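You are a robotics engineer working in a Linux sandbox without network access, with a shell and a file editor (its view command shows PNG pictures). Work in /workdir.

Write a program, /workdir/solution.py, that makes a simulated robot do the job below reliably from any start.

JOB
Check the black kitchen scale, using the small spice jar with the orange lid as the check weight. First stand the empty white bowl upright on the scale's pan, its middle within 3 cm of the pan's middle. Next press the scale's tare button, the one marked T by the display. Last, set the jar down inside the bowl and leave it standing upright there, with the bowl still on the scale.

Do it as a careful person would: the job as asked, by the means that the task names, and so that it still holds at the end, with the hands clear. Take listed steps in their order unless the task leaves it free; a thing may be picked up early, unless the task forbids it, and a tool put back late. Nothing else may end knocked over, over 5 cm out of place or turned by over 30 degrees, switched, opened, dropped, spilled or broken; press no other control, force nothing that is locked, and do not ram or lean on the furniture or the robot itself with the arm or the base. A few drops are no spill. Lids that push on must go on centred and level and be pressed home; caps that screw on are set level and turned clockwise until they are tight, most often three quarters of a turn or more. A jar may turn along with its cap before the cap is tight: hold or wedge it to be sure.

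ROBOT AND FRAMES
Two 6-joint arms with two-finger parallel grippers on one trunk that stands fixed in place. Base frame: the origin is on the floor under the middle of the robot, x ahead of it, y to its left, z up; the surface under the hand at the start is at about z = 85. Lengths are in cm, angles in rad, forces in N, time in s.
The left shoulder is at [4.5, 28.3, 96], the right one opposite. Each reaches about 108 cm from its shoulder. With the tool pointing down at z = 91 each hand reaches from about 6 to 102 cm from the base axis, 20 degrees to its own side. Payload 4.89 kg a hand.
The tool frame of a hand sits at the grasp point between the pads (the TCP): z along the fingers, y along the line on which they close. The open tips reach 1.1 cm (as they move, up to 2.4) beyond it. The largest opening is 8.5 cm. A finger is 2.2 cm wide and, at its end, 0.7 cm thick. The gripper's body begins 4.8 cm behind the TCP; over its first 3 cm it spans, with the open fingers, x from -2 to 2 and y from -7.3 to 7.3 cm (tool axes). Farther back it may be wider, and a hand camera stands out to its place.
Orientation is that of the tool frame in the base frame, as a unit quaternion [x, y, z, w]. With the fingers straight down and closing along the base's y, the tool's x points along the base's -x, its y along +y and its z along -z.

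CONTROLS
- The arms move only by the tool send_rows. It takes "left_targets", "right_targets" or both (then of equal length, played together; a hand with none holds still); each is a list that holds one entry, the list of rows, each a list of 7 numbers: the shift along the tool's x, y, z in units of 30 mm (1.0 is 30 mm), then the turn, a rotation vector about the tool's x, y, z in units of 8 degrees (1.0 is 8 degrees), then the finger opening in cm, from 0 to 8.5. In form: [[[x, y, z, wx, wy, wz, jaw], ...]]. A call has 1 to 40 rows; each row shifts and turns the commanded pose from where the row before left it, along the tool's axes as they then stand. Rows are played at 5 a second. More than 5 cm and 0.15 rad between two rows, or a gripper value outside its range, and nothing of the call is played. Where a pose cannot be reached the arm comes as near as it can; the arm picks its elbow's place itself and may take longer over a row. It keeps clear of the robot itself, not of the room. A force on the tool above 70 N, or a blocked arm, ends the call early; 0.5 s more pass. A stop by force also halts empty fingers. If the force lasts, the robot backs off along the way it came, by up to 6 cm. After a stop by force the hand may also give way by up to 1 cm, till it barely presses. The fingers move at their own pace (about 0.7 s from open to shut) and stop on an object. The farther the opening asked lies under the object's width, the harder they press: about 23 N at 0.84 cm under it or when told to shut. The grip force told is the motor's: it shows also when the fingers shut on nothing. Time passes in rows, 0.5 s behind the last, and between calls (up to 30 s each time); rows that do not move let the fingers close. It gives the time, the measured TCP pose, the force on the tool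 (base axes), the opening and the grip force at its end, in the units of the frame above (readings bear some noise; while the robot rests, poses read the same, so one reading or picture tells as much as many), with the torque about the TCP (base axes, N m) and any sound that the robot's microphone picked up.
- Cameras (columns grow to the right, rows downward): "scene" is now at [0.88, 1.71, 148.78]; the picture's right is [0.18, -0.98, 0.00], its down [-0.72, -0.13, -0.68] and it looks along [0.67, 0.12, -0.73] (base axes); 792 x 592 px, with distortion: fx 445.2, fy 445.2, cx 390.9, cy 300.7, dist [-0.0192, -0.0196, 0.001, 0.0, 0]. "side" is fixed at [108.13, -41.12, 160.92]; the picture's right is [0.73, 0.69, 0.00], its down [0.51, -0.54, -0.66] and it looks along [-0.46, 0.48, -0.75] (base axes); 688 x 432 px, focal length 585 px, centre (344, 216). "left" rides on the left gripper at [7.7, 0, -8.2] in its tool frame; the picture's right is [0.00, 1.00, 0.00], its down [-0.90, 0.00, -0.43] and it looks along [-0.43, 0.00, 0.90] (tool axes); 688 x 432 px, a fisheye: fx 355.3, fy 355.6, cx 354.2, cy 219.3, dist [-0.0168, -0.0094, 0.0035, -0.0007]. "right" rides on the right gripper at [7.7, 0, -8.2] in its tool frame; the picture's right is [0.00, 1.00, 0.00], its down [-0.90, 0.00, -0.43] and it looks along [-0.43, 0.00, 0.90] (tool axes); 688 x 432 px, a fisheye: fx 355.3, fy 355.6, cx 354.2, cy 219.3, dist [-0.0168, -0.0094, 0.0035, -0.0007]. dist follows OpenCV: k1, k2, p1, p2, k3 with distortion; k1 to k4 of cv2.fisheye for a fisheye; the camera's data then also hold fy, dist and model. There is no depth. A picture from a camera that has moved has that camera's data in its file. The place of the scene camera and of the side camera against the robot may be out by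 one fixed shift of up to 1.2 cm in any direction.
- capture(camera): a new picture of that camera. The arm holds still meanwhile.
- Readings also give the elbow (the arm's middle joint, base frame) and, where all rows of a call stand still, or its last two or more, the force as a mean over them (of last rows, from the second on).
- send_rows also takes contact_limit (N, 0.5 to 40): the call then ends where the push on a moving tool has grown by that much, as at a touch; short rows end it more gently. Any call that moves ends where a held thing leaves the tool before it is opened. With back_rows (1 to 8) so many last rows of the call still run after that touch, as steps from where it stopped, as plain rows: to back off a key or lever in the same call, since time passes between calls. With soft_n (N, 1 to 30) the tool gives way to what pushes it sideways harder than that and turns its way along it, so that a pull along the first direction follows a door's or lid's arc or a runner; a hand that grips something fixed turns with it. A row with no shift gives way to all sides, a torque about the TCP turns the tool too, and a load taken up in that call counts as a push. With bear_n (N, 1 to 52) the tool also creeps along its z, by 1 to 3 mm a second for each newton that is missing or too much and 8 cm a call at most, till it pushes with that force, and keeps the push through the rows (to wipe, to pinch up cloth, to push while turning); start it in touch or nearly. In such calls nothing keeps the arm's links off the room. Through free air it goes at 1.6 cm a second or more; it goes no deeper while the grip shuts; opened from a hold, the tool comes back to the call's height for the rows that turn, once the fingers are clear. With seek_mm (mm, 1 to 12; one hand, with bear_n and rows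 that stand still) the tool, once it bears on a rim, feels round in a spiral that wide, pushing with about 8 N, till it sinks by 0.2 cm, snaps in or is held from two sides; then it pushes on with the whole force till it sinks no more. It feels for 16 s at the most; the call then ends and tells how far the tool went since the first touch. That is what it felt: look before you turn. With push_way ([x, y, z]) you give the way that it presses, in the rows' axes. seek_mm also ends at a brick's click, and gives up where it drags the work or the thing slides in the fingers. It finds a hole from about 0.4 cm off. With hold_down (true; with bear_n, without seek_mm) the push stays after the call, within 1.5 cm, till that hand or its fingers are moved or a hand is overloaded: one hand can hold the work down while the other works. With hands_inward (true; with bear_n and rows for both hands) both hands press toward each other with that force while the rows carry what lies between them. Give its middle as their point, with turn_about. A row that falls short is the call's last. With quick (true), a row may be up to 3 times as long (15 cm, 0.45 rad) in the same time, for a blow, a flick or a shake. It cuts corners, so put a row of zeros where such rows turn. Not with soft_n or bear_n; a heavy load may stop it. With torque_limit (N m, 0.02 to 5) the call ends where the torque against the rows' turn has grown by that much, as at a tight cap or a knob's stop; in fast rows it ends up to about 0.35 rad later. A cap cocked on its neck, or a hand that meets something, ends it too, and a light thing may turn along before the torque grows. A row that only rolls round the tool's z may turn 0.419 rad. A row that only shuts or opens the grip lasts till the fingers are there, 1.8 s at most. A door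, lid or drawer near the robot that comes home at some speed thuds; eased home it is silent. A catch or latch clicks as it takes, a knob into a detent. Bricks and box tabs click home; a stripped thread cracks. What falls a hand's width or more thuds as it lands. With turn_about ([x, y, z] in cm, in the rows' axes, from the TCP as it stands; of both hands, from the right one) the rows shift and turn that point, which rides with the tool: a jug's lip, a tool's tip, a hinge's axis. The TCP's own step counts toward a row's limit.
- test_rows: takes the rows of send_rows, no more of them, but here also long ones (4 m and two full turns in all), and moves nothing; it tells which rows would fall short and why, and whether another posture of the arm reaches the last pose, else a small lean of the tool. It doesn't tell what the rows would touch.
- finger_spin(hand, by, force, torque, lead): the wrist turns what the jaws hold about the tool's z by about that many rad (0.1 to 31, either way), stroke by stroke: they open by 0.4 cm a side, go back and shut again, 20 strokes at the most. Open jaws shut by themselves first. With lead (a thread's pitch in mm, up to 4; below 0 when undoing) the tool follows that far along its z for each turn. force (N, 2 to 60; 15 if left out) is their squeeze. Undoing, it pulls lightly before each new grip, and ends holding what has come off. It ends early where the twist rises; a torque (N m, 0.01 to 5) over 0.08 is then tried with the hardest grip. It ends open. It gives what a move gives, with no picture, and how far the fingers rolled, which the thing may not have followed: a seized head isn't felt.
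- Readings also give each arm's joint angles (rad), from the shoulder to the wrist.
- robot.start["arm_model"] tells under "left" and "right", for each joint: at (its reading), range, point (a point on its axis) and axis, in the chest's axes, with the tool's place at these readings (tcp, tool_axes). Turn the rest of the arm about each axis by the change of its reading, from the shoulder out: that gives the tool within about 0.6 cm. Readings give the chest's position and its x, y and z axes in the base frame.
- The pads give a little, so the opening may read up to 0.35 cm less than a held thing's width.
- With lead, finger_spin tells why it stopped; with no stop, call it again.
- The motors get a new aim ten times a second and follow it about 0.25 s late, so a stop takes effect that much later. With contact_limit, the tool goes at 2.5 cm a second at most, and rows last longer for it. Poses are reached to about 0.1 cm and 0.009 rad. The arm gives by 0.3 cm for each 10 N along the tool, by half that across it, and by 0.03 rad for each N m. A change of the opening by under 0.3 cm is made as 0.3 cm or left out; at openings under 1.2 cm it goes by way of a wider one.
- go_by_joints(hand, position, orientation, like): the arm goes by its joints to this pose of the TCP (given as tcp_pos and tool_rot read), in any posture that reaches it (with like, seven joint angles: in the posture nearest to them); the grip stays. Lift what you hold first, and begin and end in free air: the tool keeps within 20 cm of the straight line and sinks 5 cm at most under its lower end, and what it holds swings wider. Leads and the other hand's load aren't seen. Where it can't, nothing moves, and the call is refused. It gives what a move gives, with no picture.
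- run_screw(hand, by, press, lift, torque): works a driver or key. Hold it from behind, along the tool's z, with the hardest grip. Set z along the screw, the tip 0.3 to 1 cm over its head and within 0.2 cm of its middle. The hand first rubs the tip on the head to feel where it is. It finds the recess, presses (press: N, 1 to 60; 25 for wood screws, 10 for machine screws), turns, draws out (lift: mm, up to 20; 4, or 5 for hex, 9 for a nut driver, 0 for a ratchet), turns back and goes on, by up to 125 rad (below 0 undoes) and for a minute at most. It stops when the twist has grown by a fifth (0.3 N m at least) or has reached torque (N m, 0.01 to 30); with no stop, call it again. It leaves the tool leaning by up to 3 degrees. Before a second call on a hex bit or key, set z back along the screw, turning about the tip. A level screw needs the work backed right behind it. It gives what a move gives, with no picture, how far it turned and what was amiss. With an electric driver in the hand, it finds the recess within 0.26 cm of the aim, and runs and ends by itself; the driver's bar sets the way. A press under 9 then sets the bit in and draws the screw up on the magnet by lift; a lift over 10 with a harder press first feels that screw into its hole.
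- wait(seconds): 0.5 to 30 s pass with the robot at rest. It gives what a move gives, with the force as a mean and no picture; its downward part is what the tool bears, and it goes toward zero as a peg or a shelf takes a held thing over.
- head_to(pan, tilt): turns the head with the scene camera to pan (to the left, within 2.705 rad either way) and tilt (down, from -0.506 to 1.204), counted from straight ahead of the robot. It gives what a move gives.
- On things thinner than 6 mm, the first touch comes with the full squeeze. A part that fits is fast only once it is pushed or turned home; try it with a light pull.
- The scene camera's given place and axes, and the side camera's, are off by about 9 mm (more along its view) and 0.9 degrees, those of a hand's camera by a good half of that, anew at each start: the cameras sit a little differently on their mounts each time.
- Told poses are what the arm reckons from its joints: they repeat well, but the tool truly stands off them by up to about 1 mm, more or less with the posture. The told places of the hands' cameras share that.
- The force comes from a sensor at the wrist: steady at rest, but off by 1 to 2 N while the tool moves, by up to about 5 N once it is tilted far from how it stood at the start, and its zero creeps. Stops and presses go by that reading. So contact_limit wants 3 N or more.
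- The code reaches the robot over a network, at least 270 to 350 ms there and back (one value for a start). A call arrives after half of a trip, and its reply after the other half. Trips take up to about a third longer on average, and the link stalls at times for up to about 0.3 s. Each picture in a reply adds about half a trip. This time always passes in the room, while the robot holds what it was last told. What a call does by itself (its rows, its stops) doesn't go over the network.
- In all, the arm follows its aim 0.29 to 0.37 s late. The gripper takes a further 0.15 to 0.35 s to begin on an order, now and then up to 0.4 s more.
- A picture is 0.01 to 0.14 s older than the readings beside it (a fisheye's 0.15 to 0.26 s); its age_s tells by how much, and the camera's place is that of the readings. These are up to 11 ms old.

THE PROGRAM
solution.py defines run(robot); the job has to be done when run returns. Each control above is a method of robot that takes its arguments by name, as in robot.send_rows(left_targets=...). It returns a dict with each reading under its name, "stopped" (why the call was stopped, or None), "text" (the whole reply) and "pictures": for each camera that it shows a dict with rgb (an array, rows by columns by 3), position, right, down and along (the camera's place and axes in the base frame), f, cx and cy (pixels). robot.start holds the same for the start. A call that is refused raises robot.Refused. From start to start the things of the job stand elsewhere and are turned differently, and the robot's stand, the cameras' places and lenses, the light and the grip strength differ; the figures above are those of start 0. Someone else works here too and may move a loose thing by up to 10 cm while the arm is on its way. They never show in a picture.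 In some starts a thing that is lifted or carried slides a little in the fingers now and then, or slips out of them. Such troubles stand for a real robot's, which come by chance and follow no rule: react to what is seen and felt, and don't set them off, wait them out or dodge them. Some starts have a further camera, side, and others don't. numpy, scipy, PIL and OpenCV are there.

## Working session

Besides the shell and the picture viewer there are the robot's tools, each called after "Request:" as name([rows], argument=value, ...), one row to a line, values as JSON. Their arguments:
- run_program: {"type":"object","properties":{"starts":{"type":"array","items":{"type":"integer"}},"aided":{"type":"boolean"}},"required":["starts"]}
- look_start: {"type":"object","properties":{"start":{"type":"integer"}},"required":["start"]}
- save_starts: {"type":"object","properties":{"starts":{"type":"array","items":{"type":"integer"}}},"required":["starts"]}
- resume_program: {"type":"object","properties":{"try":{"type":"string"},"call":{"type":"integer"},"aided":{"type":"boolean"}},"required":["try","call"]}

Start 0 reads:
time_s: 0.0
left_tcp_pos: [60.4, 22.58, 109.71]
left_tool_rot: [0.0, 1.0, 0.0, 0.0]
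left_force: [0.0, 0.0, 0.0]
left_torque: [0.0, 0.0, 0.0]
left_opening: 8.52
left_grasp_force: 0.0
left_joint angles: [0.108, 0.169, 0.0, 1.503, 1.672, 1.571, 0.108]
left_elbow: [12.98, 40.49, 137.9]
right_tcp_pos: [61.09, -22.17, 108.18]
right_tool_rot: [0.0, 1.0, 0.0, 0.0]
right_force: [0.0, 0.0, 0.0]
right_torque: [0.0, 0.0, 0.0]
right_opening: 8.52
right_grasp_force: 0.2
right_joint angles: [0.113, 0.194, 0.0, 1.513, 1.707, 1.571, 0.113]
right_elbow: [14.01, -40.4, 137.71]
chest position: [0.01, 0.01, 96.01]
chest axes: [[1.0, 0.0002, 0.0], [-0.0002, 1.0, 0.0], [0.0, 0.0, 1.0]]
head pan, tilt: [0.178, 0.824]
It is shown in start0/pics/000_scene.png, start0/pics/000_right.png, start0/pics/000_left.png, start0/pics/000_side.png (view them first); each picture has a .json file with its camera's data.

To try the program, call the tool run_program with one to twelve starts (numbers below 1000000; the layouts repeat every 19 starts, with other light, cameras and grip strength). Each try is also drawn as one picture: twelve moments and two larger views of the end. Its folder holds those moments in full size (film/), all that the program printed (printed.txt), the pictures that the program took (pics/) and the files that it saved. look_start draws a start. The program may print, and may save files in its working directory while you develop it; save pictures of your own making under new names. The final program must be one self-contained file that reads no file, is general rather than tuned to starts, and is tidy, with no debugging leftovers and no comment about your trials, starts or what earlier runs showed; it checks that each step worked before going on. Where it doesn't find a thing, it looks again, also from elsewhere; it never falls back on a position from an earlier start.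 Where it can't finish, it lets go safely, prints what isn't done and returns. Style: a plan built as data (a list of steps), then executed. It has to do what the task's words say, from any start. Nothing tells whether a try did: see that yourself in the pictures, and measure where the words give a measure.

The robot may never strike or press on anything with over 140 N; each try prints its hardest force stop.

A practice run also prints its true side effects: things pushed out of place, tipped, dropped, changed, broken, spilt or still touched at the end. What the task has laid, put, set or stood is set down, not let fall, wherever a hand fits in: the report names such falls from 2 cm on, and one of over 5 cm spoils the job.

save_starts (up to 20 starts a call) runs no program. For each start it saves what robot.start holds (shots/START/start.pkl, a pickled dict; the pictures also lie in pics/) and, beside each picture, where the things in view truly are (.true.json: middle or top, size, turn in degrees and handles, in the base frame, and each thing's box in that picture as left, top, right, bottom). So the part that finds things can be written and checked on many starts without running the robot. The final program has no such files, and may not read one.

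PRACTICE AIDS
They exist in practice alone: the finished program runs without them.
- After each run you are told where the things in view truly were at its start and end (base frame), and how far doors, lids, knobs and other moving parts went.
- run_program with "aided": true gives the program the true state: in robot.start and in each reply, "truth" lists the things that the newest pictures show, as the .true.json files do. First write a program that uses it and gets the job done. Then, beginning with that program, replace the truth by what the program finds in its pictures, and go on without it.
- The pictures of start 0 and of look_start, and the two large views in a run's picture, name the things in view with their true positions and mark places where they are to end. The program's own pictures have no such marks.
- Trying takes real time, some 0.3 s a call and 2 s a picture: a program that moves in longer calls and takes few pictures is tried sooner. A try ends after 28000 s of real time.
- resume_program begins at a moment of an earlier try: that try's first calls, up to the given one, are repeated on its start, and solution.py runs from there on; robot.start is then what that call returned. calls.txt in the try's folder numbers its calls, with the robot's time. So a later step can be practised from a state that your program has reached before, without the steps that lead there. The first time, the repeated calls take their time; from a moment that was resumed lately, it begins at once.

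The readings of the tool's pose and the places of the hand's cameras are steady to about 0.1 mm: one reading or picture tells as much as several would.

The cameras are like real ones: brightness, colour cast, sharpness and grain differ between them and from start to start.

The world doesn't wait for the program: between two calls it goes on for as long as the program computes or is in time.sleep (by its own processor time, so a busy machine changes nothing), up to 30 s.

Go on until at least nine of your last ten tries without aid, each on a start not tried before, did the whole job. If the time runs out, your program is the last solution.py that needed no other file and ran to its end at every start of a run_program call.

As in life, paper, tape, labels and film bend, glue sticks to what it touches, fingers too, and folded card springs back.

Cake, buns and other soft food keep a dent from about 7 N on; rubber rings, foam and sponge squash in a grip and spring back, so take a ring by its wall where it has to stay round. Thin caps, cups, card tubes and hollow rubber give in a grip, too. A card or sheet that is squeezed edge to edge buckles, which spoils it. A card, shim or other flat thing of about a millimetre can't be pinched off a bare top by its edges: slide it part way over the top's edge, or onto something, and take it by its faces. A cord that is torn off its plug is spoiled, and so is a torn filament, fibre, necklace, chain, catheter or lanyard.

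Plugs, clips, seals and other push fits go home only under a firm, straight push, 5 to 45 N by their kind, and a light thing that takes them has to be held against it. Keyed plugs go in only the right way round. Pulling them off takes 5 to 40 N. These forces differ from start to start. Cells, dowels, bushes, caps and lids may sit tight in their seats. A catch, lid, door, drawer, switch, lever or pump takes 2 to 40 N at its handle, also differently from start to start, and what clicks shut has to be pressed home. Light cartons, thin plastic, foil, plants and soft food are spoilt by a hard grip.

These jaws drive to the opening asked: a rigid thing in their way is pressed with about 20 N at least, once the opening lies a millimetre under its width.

```bash
cd /workdir; ls -laR . | head -50; cat start0/pics/*.json; nproc; free -g; python3 -c "import cv2, scipy, numpy; print(cv2.__version__, scipy.__version__, numpy.__version__)"; pip list 2>/dev/null
```

```text
.:
total 16
drwxr-xr-x  4 agent agent 4096 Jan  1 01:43 .
drwxr-xr-x 22 root  root  4096 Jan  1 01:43 ..
drwxr-xr-x  2 agent agent 4096 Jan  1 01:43 pics
drwxr-xr-x  3 agent agent 4096 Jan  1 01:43 start0

./pics:
total 8
drwxr-xr-x 2 agent agent 4096 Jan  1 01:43 .
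drwxr-xr-x 4 agent agent 4096 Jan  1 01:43 ..

./start0:
total 12
drwxr-xr-x 3 agent agent 4096 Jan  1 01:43 .
drwxr-xr-x 4 agent agent 4096 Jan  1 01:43 ..
drwxr-xr-x 2 agent agent 4096 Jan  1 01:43 pics

./start0/pics:
total 1908
drwxr-xr-x 2 agent agent   4096 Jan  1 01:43 .
drwxr-xr-x 3 agent agent   4096 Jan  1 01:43 ..
-rw-r--r-- 1 agent agent    269 Jan  1  1970 000_left.json
-rw-r--r-- 1 agent agent 354455 Jan  1  1970 000_left.png
-rw-r--r-- 1 agent agent    270 Jan  1  1970 000_right.json
-rw-r--r-- 1 agent agent 490964 Jan  1  1970 000_right.png
-rw-r--r-- 1 agent agent    269 Jan  1  1970 000_scene.json
-rw-r--r-- 1 agent agent 743348 Jan  1  1970 000_scene.png
-rw-r--r-- 1 agent agent    197 Jan  1  1970 000_side.json
-rw-r--r-- 1 agent agent 333390 Jan  1  1970 000_side.png
{"position": [52.62, 22.67, 117.87], "right": [0.0008, 1.0, 0.0009], "down": [0.9023, -0.0012, 0.431], "along": [0.431, 0.0004, -0.9023], "f": 355.3, "cx": 354.2, "cy": 219.3, "fy": 355.6, "dist": [-0.0168, -0.0094, 0.0035, -0.0007], "model": "fisheye", "age_s": 0.244}{"position": [53.52, -22.31, 116.3], "right": [0.0001, 1.0, 0.001], "down": [0.9027, -0.0005, 0.4303], "along": [0.4303, 0.0009, -0.9027], "f": 355.3, "cx": 354.2, "cy": 219.3, "fy": 355.6, "dist": [-0.0168, -0.0094, 0.0035, -0.0007], "model": "fisheye", "age_s": 0.219}{"position": [0.88, 1.71, 148.78], "right": [0.1775, -0.9841, 0.0], "down": [-0.7217, -0.1301, -0.6799], "along": [0.6691, 0.1206, -0.7333], "f": 445.2, "cx": 390.9, "cy": 300.7, "fy": 445.2, "dist": [-0.0192, -0.0196, 0.001, 0.0, 0], "model": "radial", "age_s": 0.039}{"position": [108.13, -41.12, 160.92], "right": [0.7255, 0.6882, 0.0], "down": [0.5147, -0.5425, -0.6639], "along": [-0.4569, 0.4816, -0.7478], "f": 584.7, "cx": 344.0, "cy": 216.0, "age_s": 0.021}2
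               total        used        free      shared  buff/cache   available
Mem:               3           0           3           0           0           3
Swap:              0           0           0
4.12.0 1.16.1 2.3.5
```

View /workdir/start0/pics/000_scene.png

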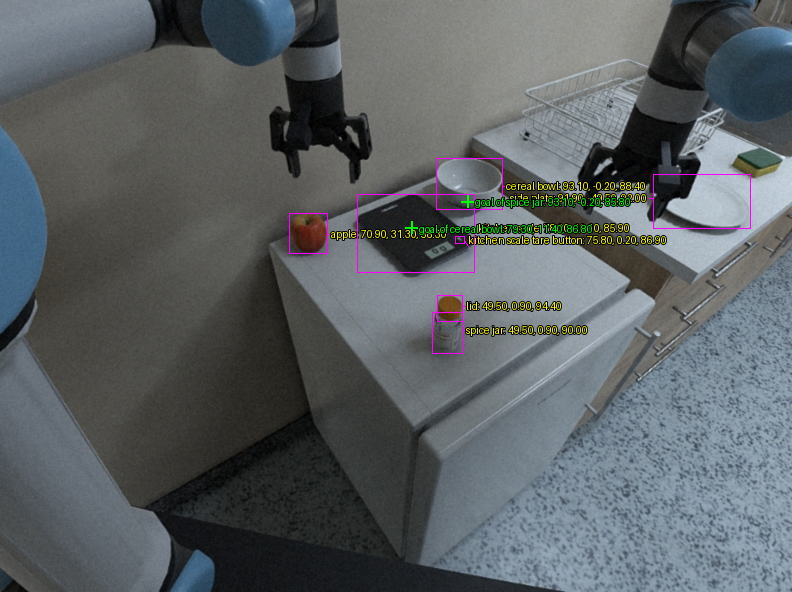

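View /workdir/start0/pics/000_right.png

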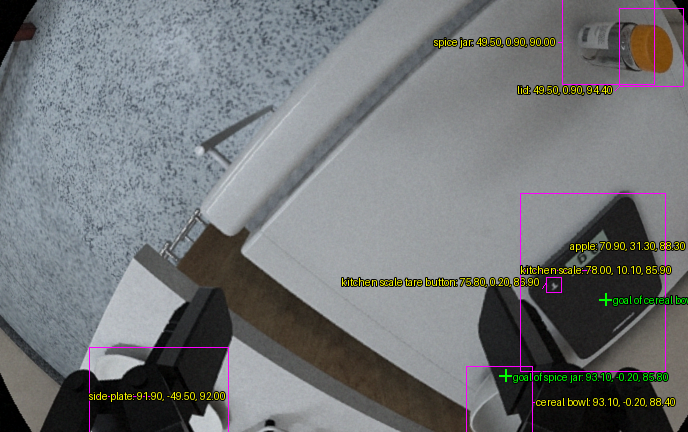

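View /workdir/start0/pics/000_left.png

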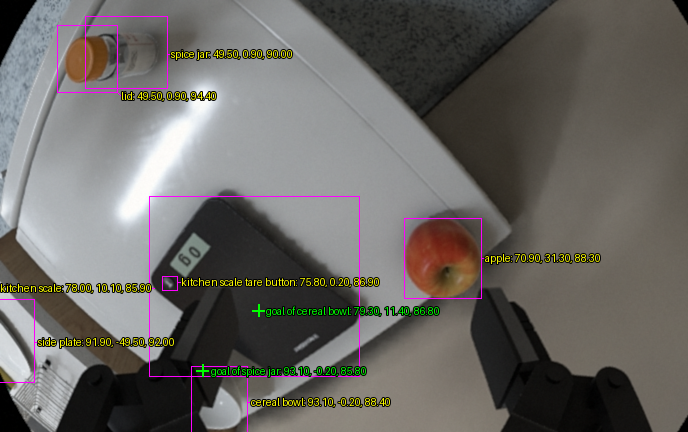

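View /workdir/start0/pics/000_side.png

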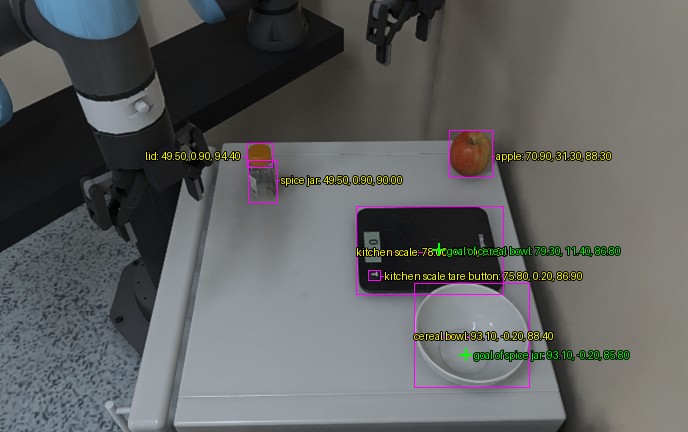

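Request:
save_starts(starts=[0,1,2,3,4,5,6,7,8,9,10,11,12,13,14,15,16,17,18])

```text
shots/0: start.pkl, pics/000_scene.true.json, pics/000_right.true.json, pics/000_left.true.json, pics/000_side.true.json
shots/1: start.pkl, pics/000_scene.true.json, pics/000_right.true.json, pics/000_left.true.json, pics/000_side.true.json
shots/2: start.pkl, pics/000_scene.true.json, pics/000_right.true.json, pics/000_left.true.json, pics/000_side.true.json
shots/3: start.pkl, pics/000_scene.true.json, pics/000_right.true.json, pics/000_left.true.json, pics/000_side.true.json
shots/4: start.pkl, pics/000_scene.true.json, pics/000_right.true.json, pics/000_left.true.json, pics/000_side.true.json
shots/5: start.pkl, pics/000_scene.true.json, pics/000_right.true.json, pics/000_left.true.json, pics/000_side.true.json
shots/6: start.pkl, pics/000_scene.true.json, pics/000_right.true.json, pics/000_left.true.json, pics/000_side.true.json
shots/7: start.pkl, pics/000_scene.true.json, pics/000_right.true.json, pics/000_left.true.json, pics/000_side.true.json
shots/8: start.pkl, pics/000_scene.true.json, pics/000_right.true.json, pics/000_left.true.json, pics/000_side.true.json
shots/9: start.pkl, pics/000_scene.true.json, pics/000_right.true.json, pics/000_left.true.json, pics/000_side.true.json
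shots/10: start.pkl, pics/000_scene.true.json, pics/000_right.true.json, pics/000_left.true.json, pics/000_side.true.json
shots/11: start.pkl, pics/000_scene.true.json, pics/000_right.true.json, pics/000_left.true.json, pics/000_side.true.json
shots/12: start.pkl, pics/000_scene.true.json, pics/000_right.true.json, pics/000_left.true.json, pics/000_side.true.json
shots/13: start.pkl, pics/000_scene.true.json, pics/000_right.true.json, pics/000_left.true.json, pics/000_side.true.json
shots/14: start.pkl, pics/000_scene.true.json, pics/000_right.true.json, pics/000_left.true.json, pics/000_side.true.json
shots/15: start.pkl, pics/000_scene.true.json, pics/000_right.true.json, pics/000_left.true.json, pics/000_side.true.json
shots/16: start.pkl, pics/000_scene.true.json, pics/000_right.true.json, pics/000_left.true.json, pics/000_side.true.json
shots/17: start.pkl, pics/000_scene.true.json, pics/000_right.true.json, pics/000_left.true.json, pics/000_side.true.json
shots/18: start.pkl, pics/000_scene.true.json, pics/000_right.true.json, pics/000_left.true.json, pics/000_side.true.json
```

```bash
cd /workdir; ls shots/0 shots/0/pics; cat shots/0/pics/000_scene.true.json; echo; python3 -c "
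import pickle
d=pickle.load(open('shots/0/start.pkl','rb'))
for k,v in d.items():
    if k=='pictures':
        for c,p in v.items(): print(c,{a:(b if a!='rgb' else b.shape) for a,b in p.items()})
    else: print(k,repr(v))
"
```

```text
shots/0:
pics
start.pkl

shots/0/pics:
000_left.json
000_left.png
000_left.true.json
000_right.json
000_right.png
000_right.true.json
000_scene.json
000_scene.png
000_scene.true.json
000_side.json
000_side.png
000_side.true.json
{"time_s": 0.0, "things": [{"name": "cereal bowl", "centre": [93.1, -0.2, 88.4], "size": [15.0, 14.8, 6.8], "yaw": -50.0, "tilt": 0, "foot_top_z": [85.0, 91.8], "box": [436, 158, 502, 209]}, {"name": "kitchen scale pan", "top": [79.3, 11.4, 86.8], "size": [14.6, 14.0], "yaw": -45.0}, {"name": "kitchen scale tare button", "centre": [75.8, 0.2, 86.9], "handles": [[75.8, 0.2, 87.1]], "moves": "slides", "axis": [0.0, 0.0, -1.0], "now": -0.0, "shut_open": [0.0, 0.2], "box": [455, 236, 464, 243]}, {"name": "spice jar", "centre": [49.5, 0.9, 90.0], "size": [4.3, 4.3, 10.0], "yaw": -110.0, "tilt": 0, "foot_top_z": [85.0, 95.0], "box": [432, 312, 462, 353]}, {"name": "cereal bowl", "top": [93.1, -0.2, 85.8], "size": [5.4, 5.4], "yaw": -50.0}, {"name": "apple", "centre": [70.9, 31.3, 88.3], "size": [7.5, 7.5, 6.5], "yaw": -135.0, "tilt": 0, "foot_top_z": [85.0, 91.5], "box": [289, 213, 327, 253]}, {"name": "lid", "centre": [49.5, 0.9, 94.4], "size": [3.9, 3.9, 1.8], "yaw": -110.0, "tilt": 0, "foot_top_z": [93.5, 95.3], "box": [437, 295, 462, 321]}, {"name": "kitchen scale", "centre": [78.0, 10.1, 85.9], "size": [17.0, 22.0, 1.8], "yaw": -45.0, "tilt": 0, "foot_top_z": [85.0, 86.8], "box": [357, 194, 474, 272]}, {"name": "side plate", "centre": [91.9, -49.5, 92.0], "size": [20.0, 19.7, 2.0], "yaw": -135.0, "tilt": 0, "foot_top_z":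 [91.0, 93.0], "box": [653, 174, 750, 228]}]}
stopped None
text 'time_s: 0.0\nleft_tcp_pos: [60.4, 22.58, 109.71]\nleft_tool_rot: [0.0, 1.0, 0.0, 0.0]\nleft_force: [0.0, 0.0, 0.0]\nleft_torque: [0.0, 0.0, 0.0]\nleft_opening: 8.52\nleft_grasp_force: 0.0\nleft_joint angles: [0.108, 0.169, 0.0, 1.503, 1.672, 1.571, 0.108]\nleft_elbow: [12.98, 40.49, 137.9]\nright_tcp_pos: [61.09, -22.17, 108.18]\nright_tool_rot: [0.0, 1.0, 0.0, 0.0]\nright_force: [0.0, 0.0, 0.0]\nright_torque: [0.0, 0.0, 0.0]\nright_opening: 8.52\nright_grasp_force: 0.2\nright_joint angles: [0.113, 0.194, 0.0, 1.513, 1.707, 1.571, 0.113]\nright_elbow: [14.01, -40.4, 137.71]\nchest position: [0.01, 0.01, 96.01]\nchest axes: [[1.0, 0.0002, 0.0], [-0.0002, 1.0, 0.0], [0.0, 0.0, 1.0]]\nhead pan, tilt: [0.178, 0.824]'
time_s 0.0
left_tcp_pos [60.4, 22.58, 109.71]
left_tool_rot [0.0, 1.0, 0.0, 0.0]
left_force [0.0, 0.0, 0.0]
left_torque [0.0, 0.0, 0.0]
left_opening 8.52
left_grasp_force 0.0
left_joint angles [0.108, 0.169, 0.0, 1.503, 1.672, 1.571, 0.108]
left_elbow [12.98, 40.49, 137.9]
right_tcp_pos [61.09, -22.17, 108.18]
right_tool_rot [0.0, 1.0, 0.0, 0.0]
right_force [0.0, 0.0, 0.0]
right_torque [0.0, 0.0, 0.0]
right_opening 8.52
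right_grasp_force 0.2
right_joint angles [0.113, 0.194, 0.0, 1.513, 1.707, 1.571, 0.113]
right_elbow [14.01, -40.4, 137.71]
chest position [0.01, 0.01, 96.01]
chest axes [[1.0, 0.0002, 0.0], [-0.0002, 1.0, 0.0], [0.0, 0.0, 1.0]]
head pan, tilt [0.178, 0.824]
scene {'position': array([  0.88,   1.71, 148.78]), 'right': array([ 0.1775, -0.9841,  0.    ]), 'down': array([-0.7217, -0.1301, -0.6799]), 'along': array([ 0.6691,  0.1206, -0.7333]), 'f': 445.2, 'cx': 390.9, 'cy': 300.7, 'fy': 445.2, 'dist': array([-0.0192, -0.0196,  0.001 ,  0.    ,  0.    ]), 'model': 'radial', 'age_s': 0.039, 'rgb': (592, 792, 3)}
right {'position': array([ 53.52, -22.31, 116.3 ]), 'right': array([1.e-04, 1.e+00, 1.e-03]), 'down': array([ 9.027e-01, -5.000e-04,  4.303e-01]), 'along': array([ 4.303e-01,  9.000e-04, -9.027e-01]), 'f': 355.3, 'cx': 354.2, 'cy': 219.3, 'fy': 355.6, 'dist': array([-0.0168, -0.0094,  0.0035, -0.0007]), 'model': 'fisheye', 'age_s': 0.219, 'rgb': (432, 688, 3)}
left {'position': array([ 52.62,  22.67, 117.87]), 'right': array([8.e-04, 1.e+00, 9.e-04]), 'down': array([ 0.9023, -0.0012,  0.431 ]), 'along': array([ 4.310e-01,  4.000e-04, -9.023e-01]), 'f': 355.3, 'cx': 354.2, 'cy': 219.3, 'fy': 355.6, 'dist': array([-0.0168, -0.0094,  0.0035, -0.0007]), 'model': 'fisheye', 'age_s': 0.244, 'rgb': (432, 688, 3)}
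side {'position': array([108.13, -41.12, 160.92]), 'right': array([0.7255, 0.6882, 0.    ]), 'down': array([ 0.5147, -0.5425, -0.6639]), 'along': array([-0.4569,  0.4816, -0.7478]), 'f': 584.7, 'cx': 344.0, 'cy': 216.0, 'age_s': 0.021, 'rgb': (432, 688, 3)}
arm_model {'left': {'at': [0.10891, 0.16965, 0.0, 1.50238, 1.67237, 1.57115, 0.10856], 'range': [[-2.96706, 2.96706], [-1.65806, 1.95477], [0.0, 0.0], [0.03491, 2.86234], [-1.15192, 4.76475], [-2.96706, 2.96706], [-3.05433, 3.05433]], 'point': [[6.0, 42.0, 0.0], [4.5, 28.28, 0.0], [4.5, 28.28, 0.0], [13.05, 40.52, 41.89], [51.82, 36.28, 37.93], [50.44, 23.66, 37.93], [60.39, 22.57, 27.93]], 'axis': [[0.0, 0.0, -1.0], [0.1087, 0.9941, 0.0], [0.0, 0.0, 0.0], [0.1087, 0.9941, 0.0], [-0.1087, -0.9941, 0.0], [0.9941, -0.1087, 0.0003], [-0.0004, -0.0002, 1.0]], 'slides': [False, False, False, False, False, False, False], 'tcp': [60.39, 22.58, 13.73], 'tool_axes': [[-1.0, 0.0003, -0.0004], [0.0003, 1.0, 0.0002], [0.0004, 0.0002, -1.0]]}, 'right': {'at': [0.11397, 0.19303, 0.0, 1.5139, 1.70676, 1.57045, 0.11345], 'range': [[-2.96706, 2.96706], [-1.65806, 1.95477], [0.0, 0.0], [0.03491, 2.86234], [-1.15192, 4.76475], [-2.96706, 2.96706], [-3.05433, 3.05433]], 'point': [[6.0, -42.0, 0.0], [4.43, -28.29, 0.0], [4.43, -28.29, 0.0], [14.02, -40.38, 41.71], [52.61, -35.96, 36.39], [51.16, -23.34, 36.39], [61.1, -22.2, 26.38]], 'axis': [[0.0, 0.0, 1.0], [-0.1137, 0.9935, 0.0], [0.0, 0.0, 0.0], [-0.1137, 0.9935, 0.0], [0.1137, -0.9935, 0.0], [-0.9935, -0.1137, 0.0003], [-0.0004, 0.0003, -1.0]], 'slides': [False, False, False, False, False, False, False], 'tcp': [61.09, -22.2, 12.18], 'tool_axes': [[-1.0, -0.0005, 0.0004], [-0.0005, 1.0, 0.0003], [-0.0004, 0.0003, -1.0]]}}
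```

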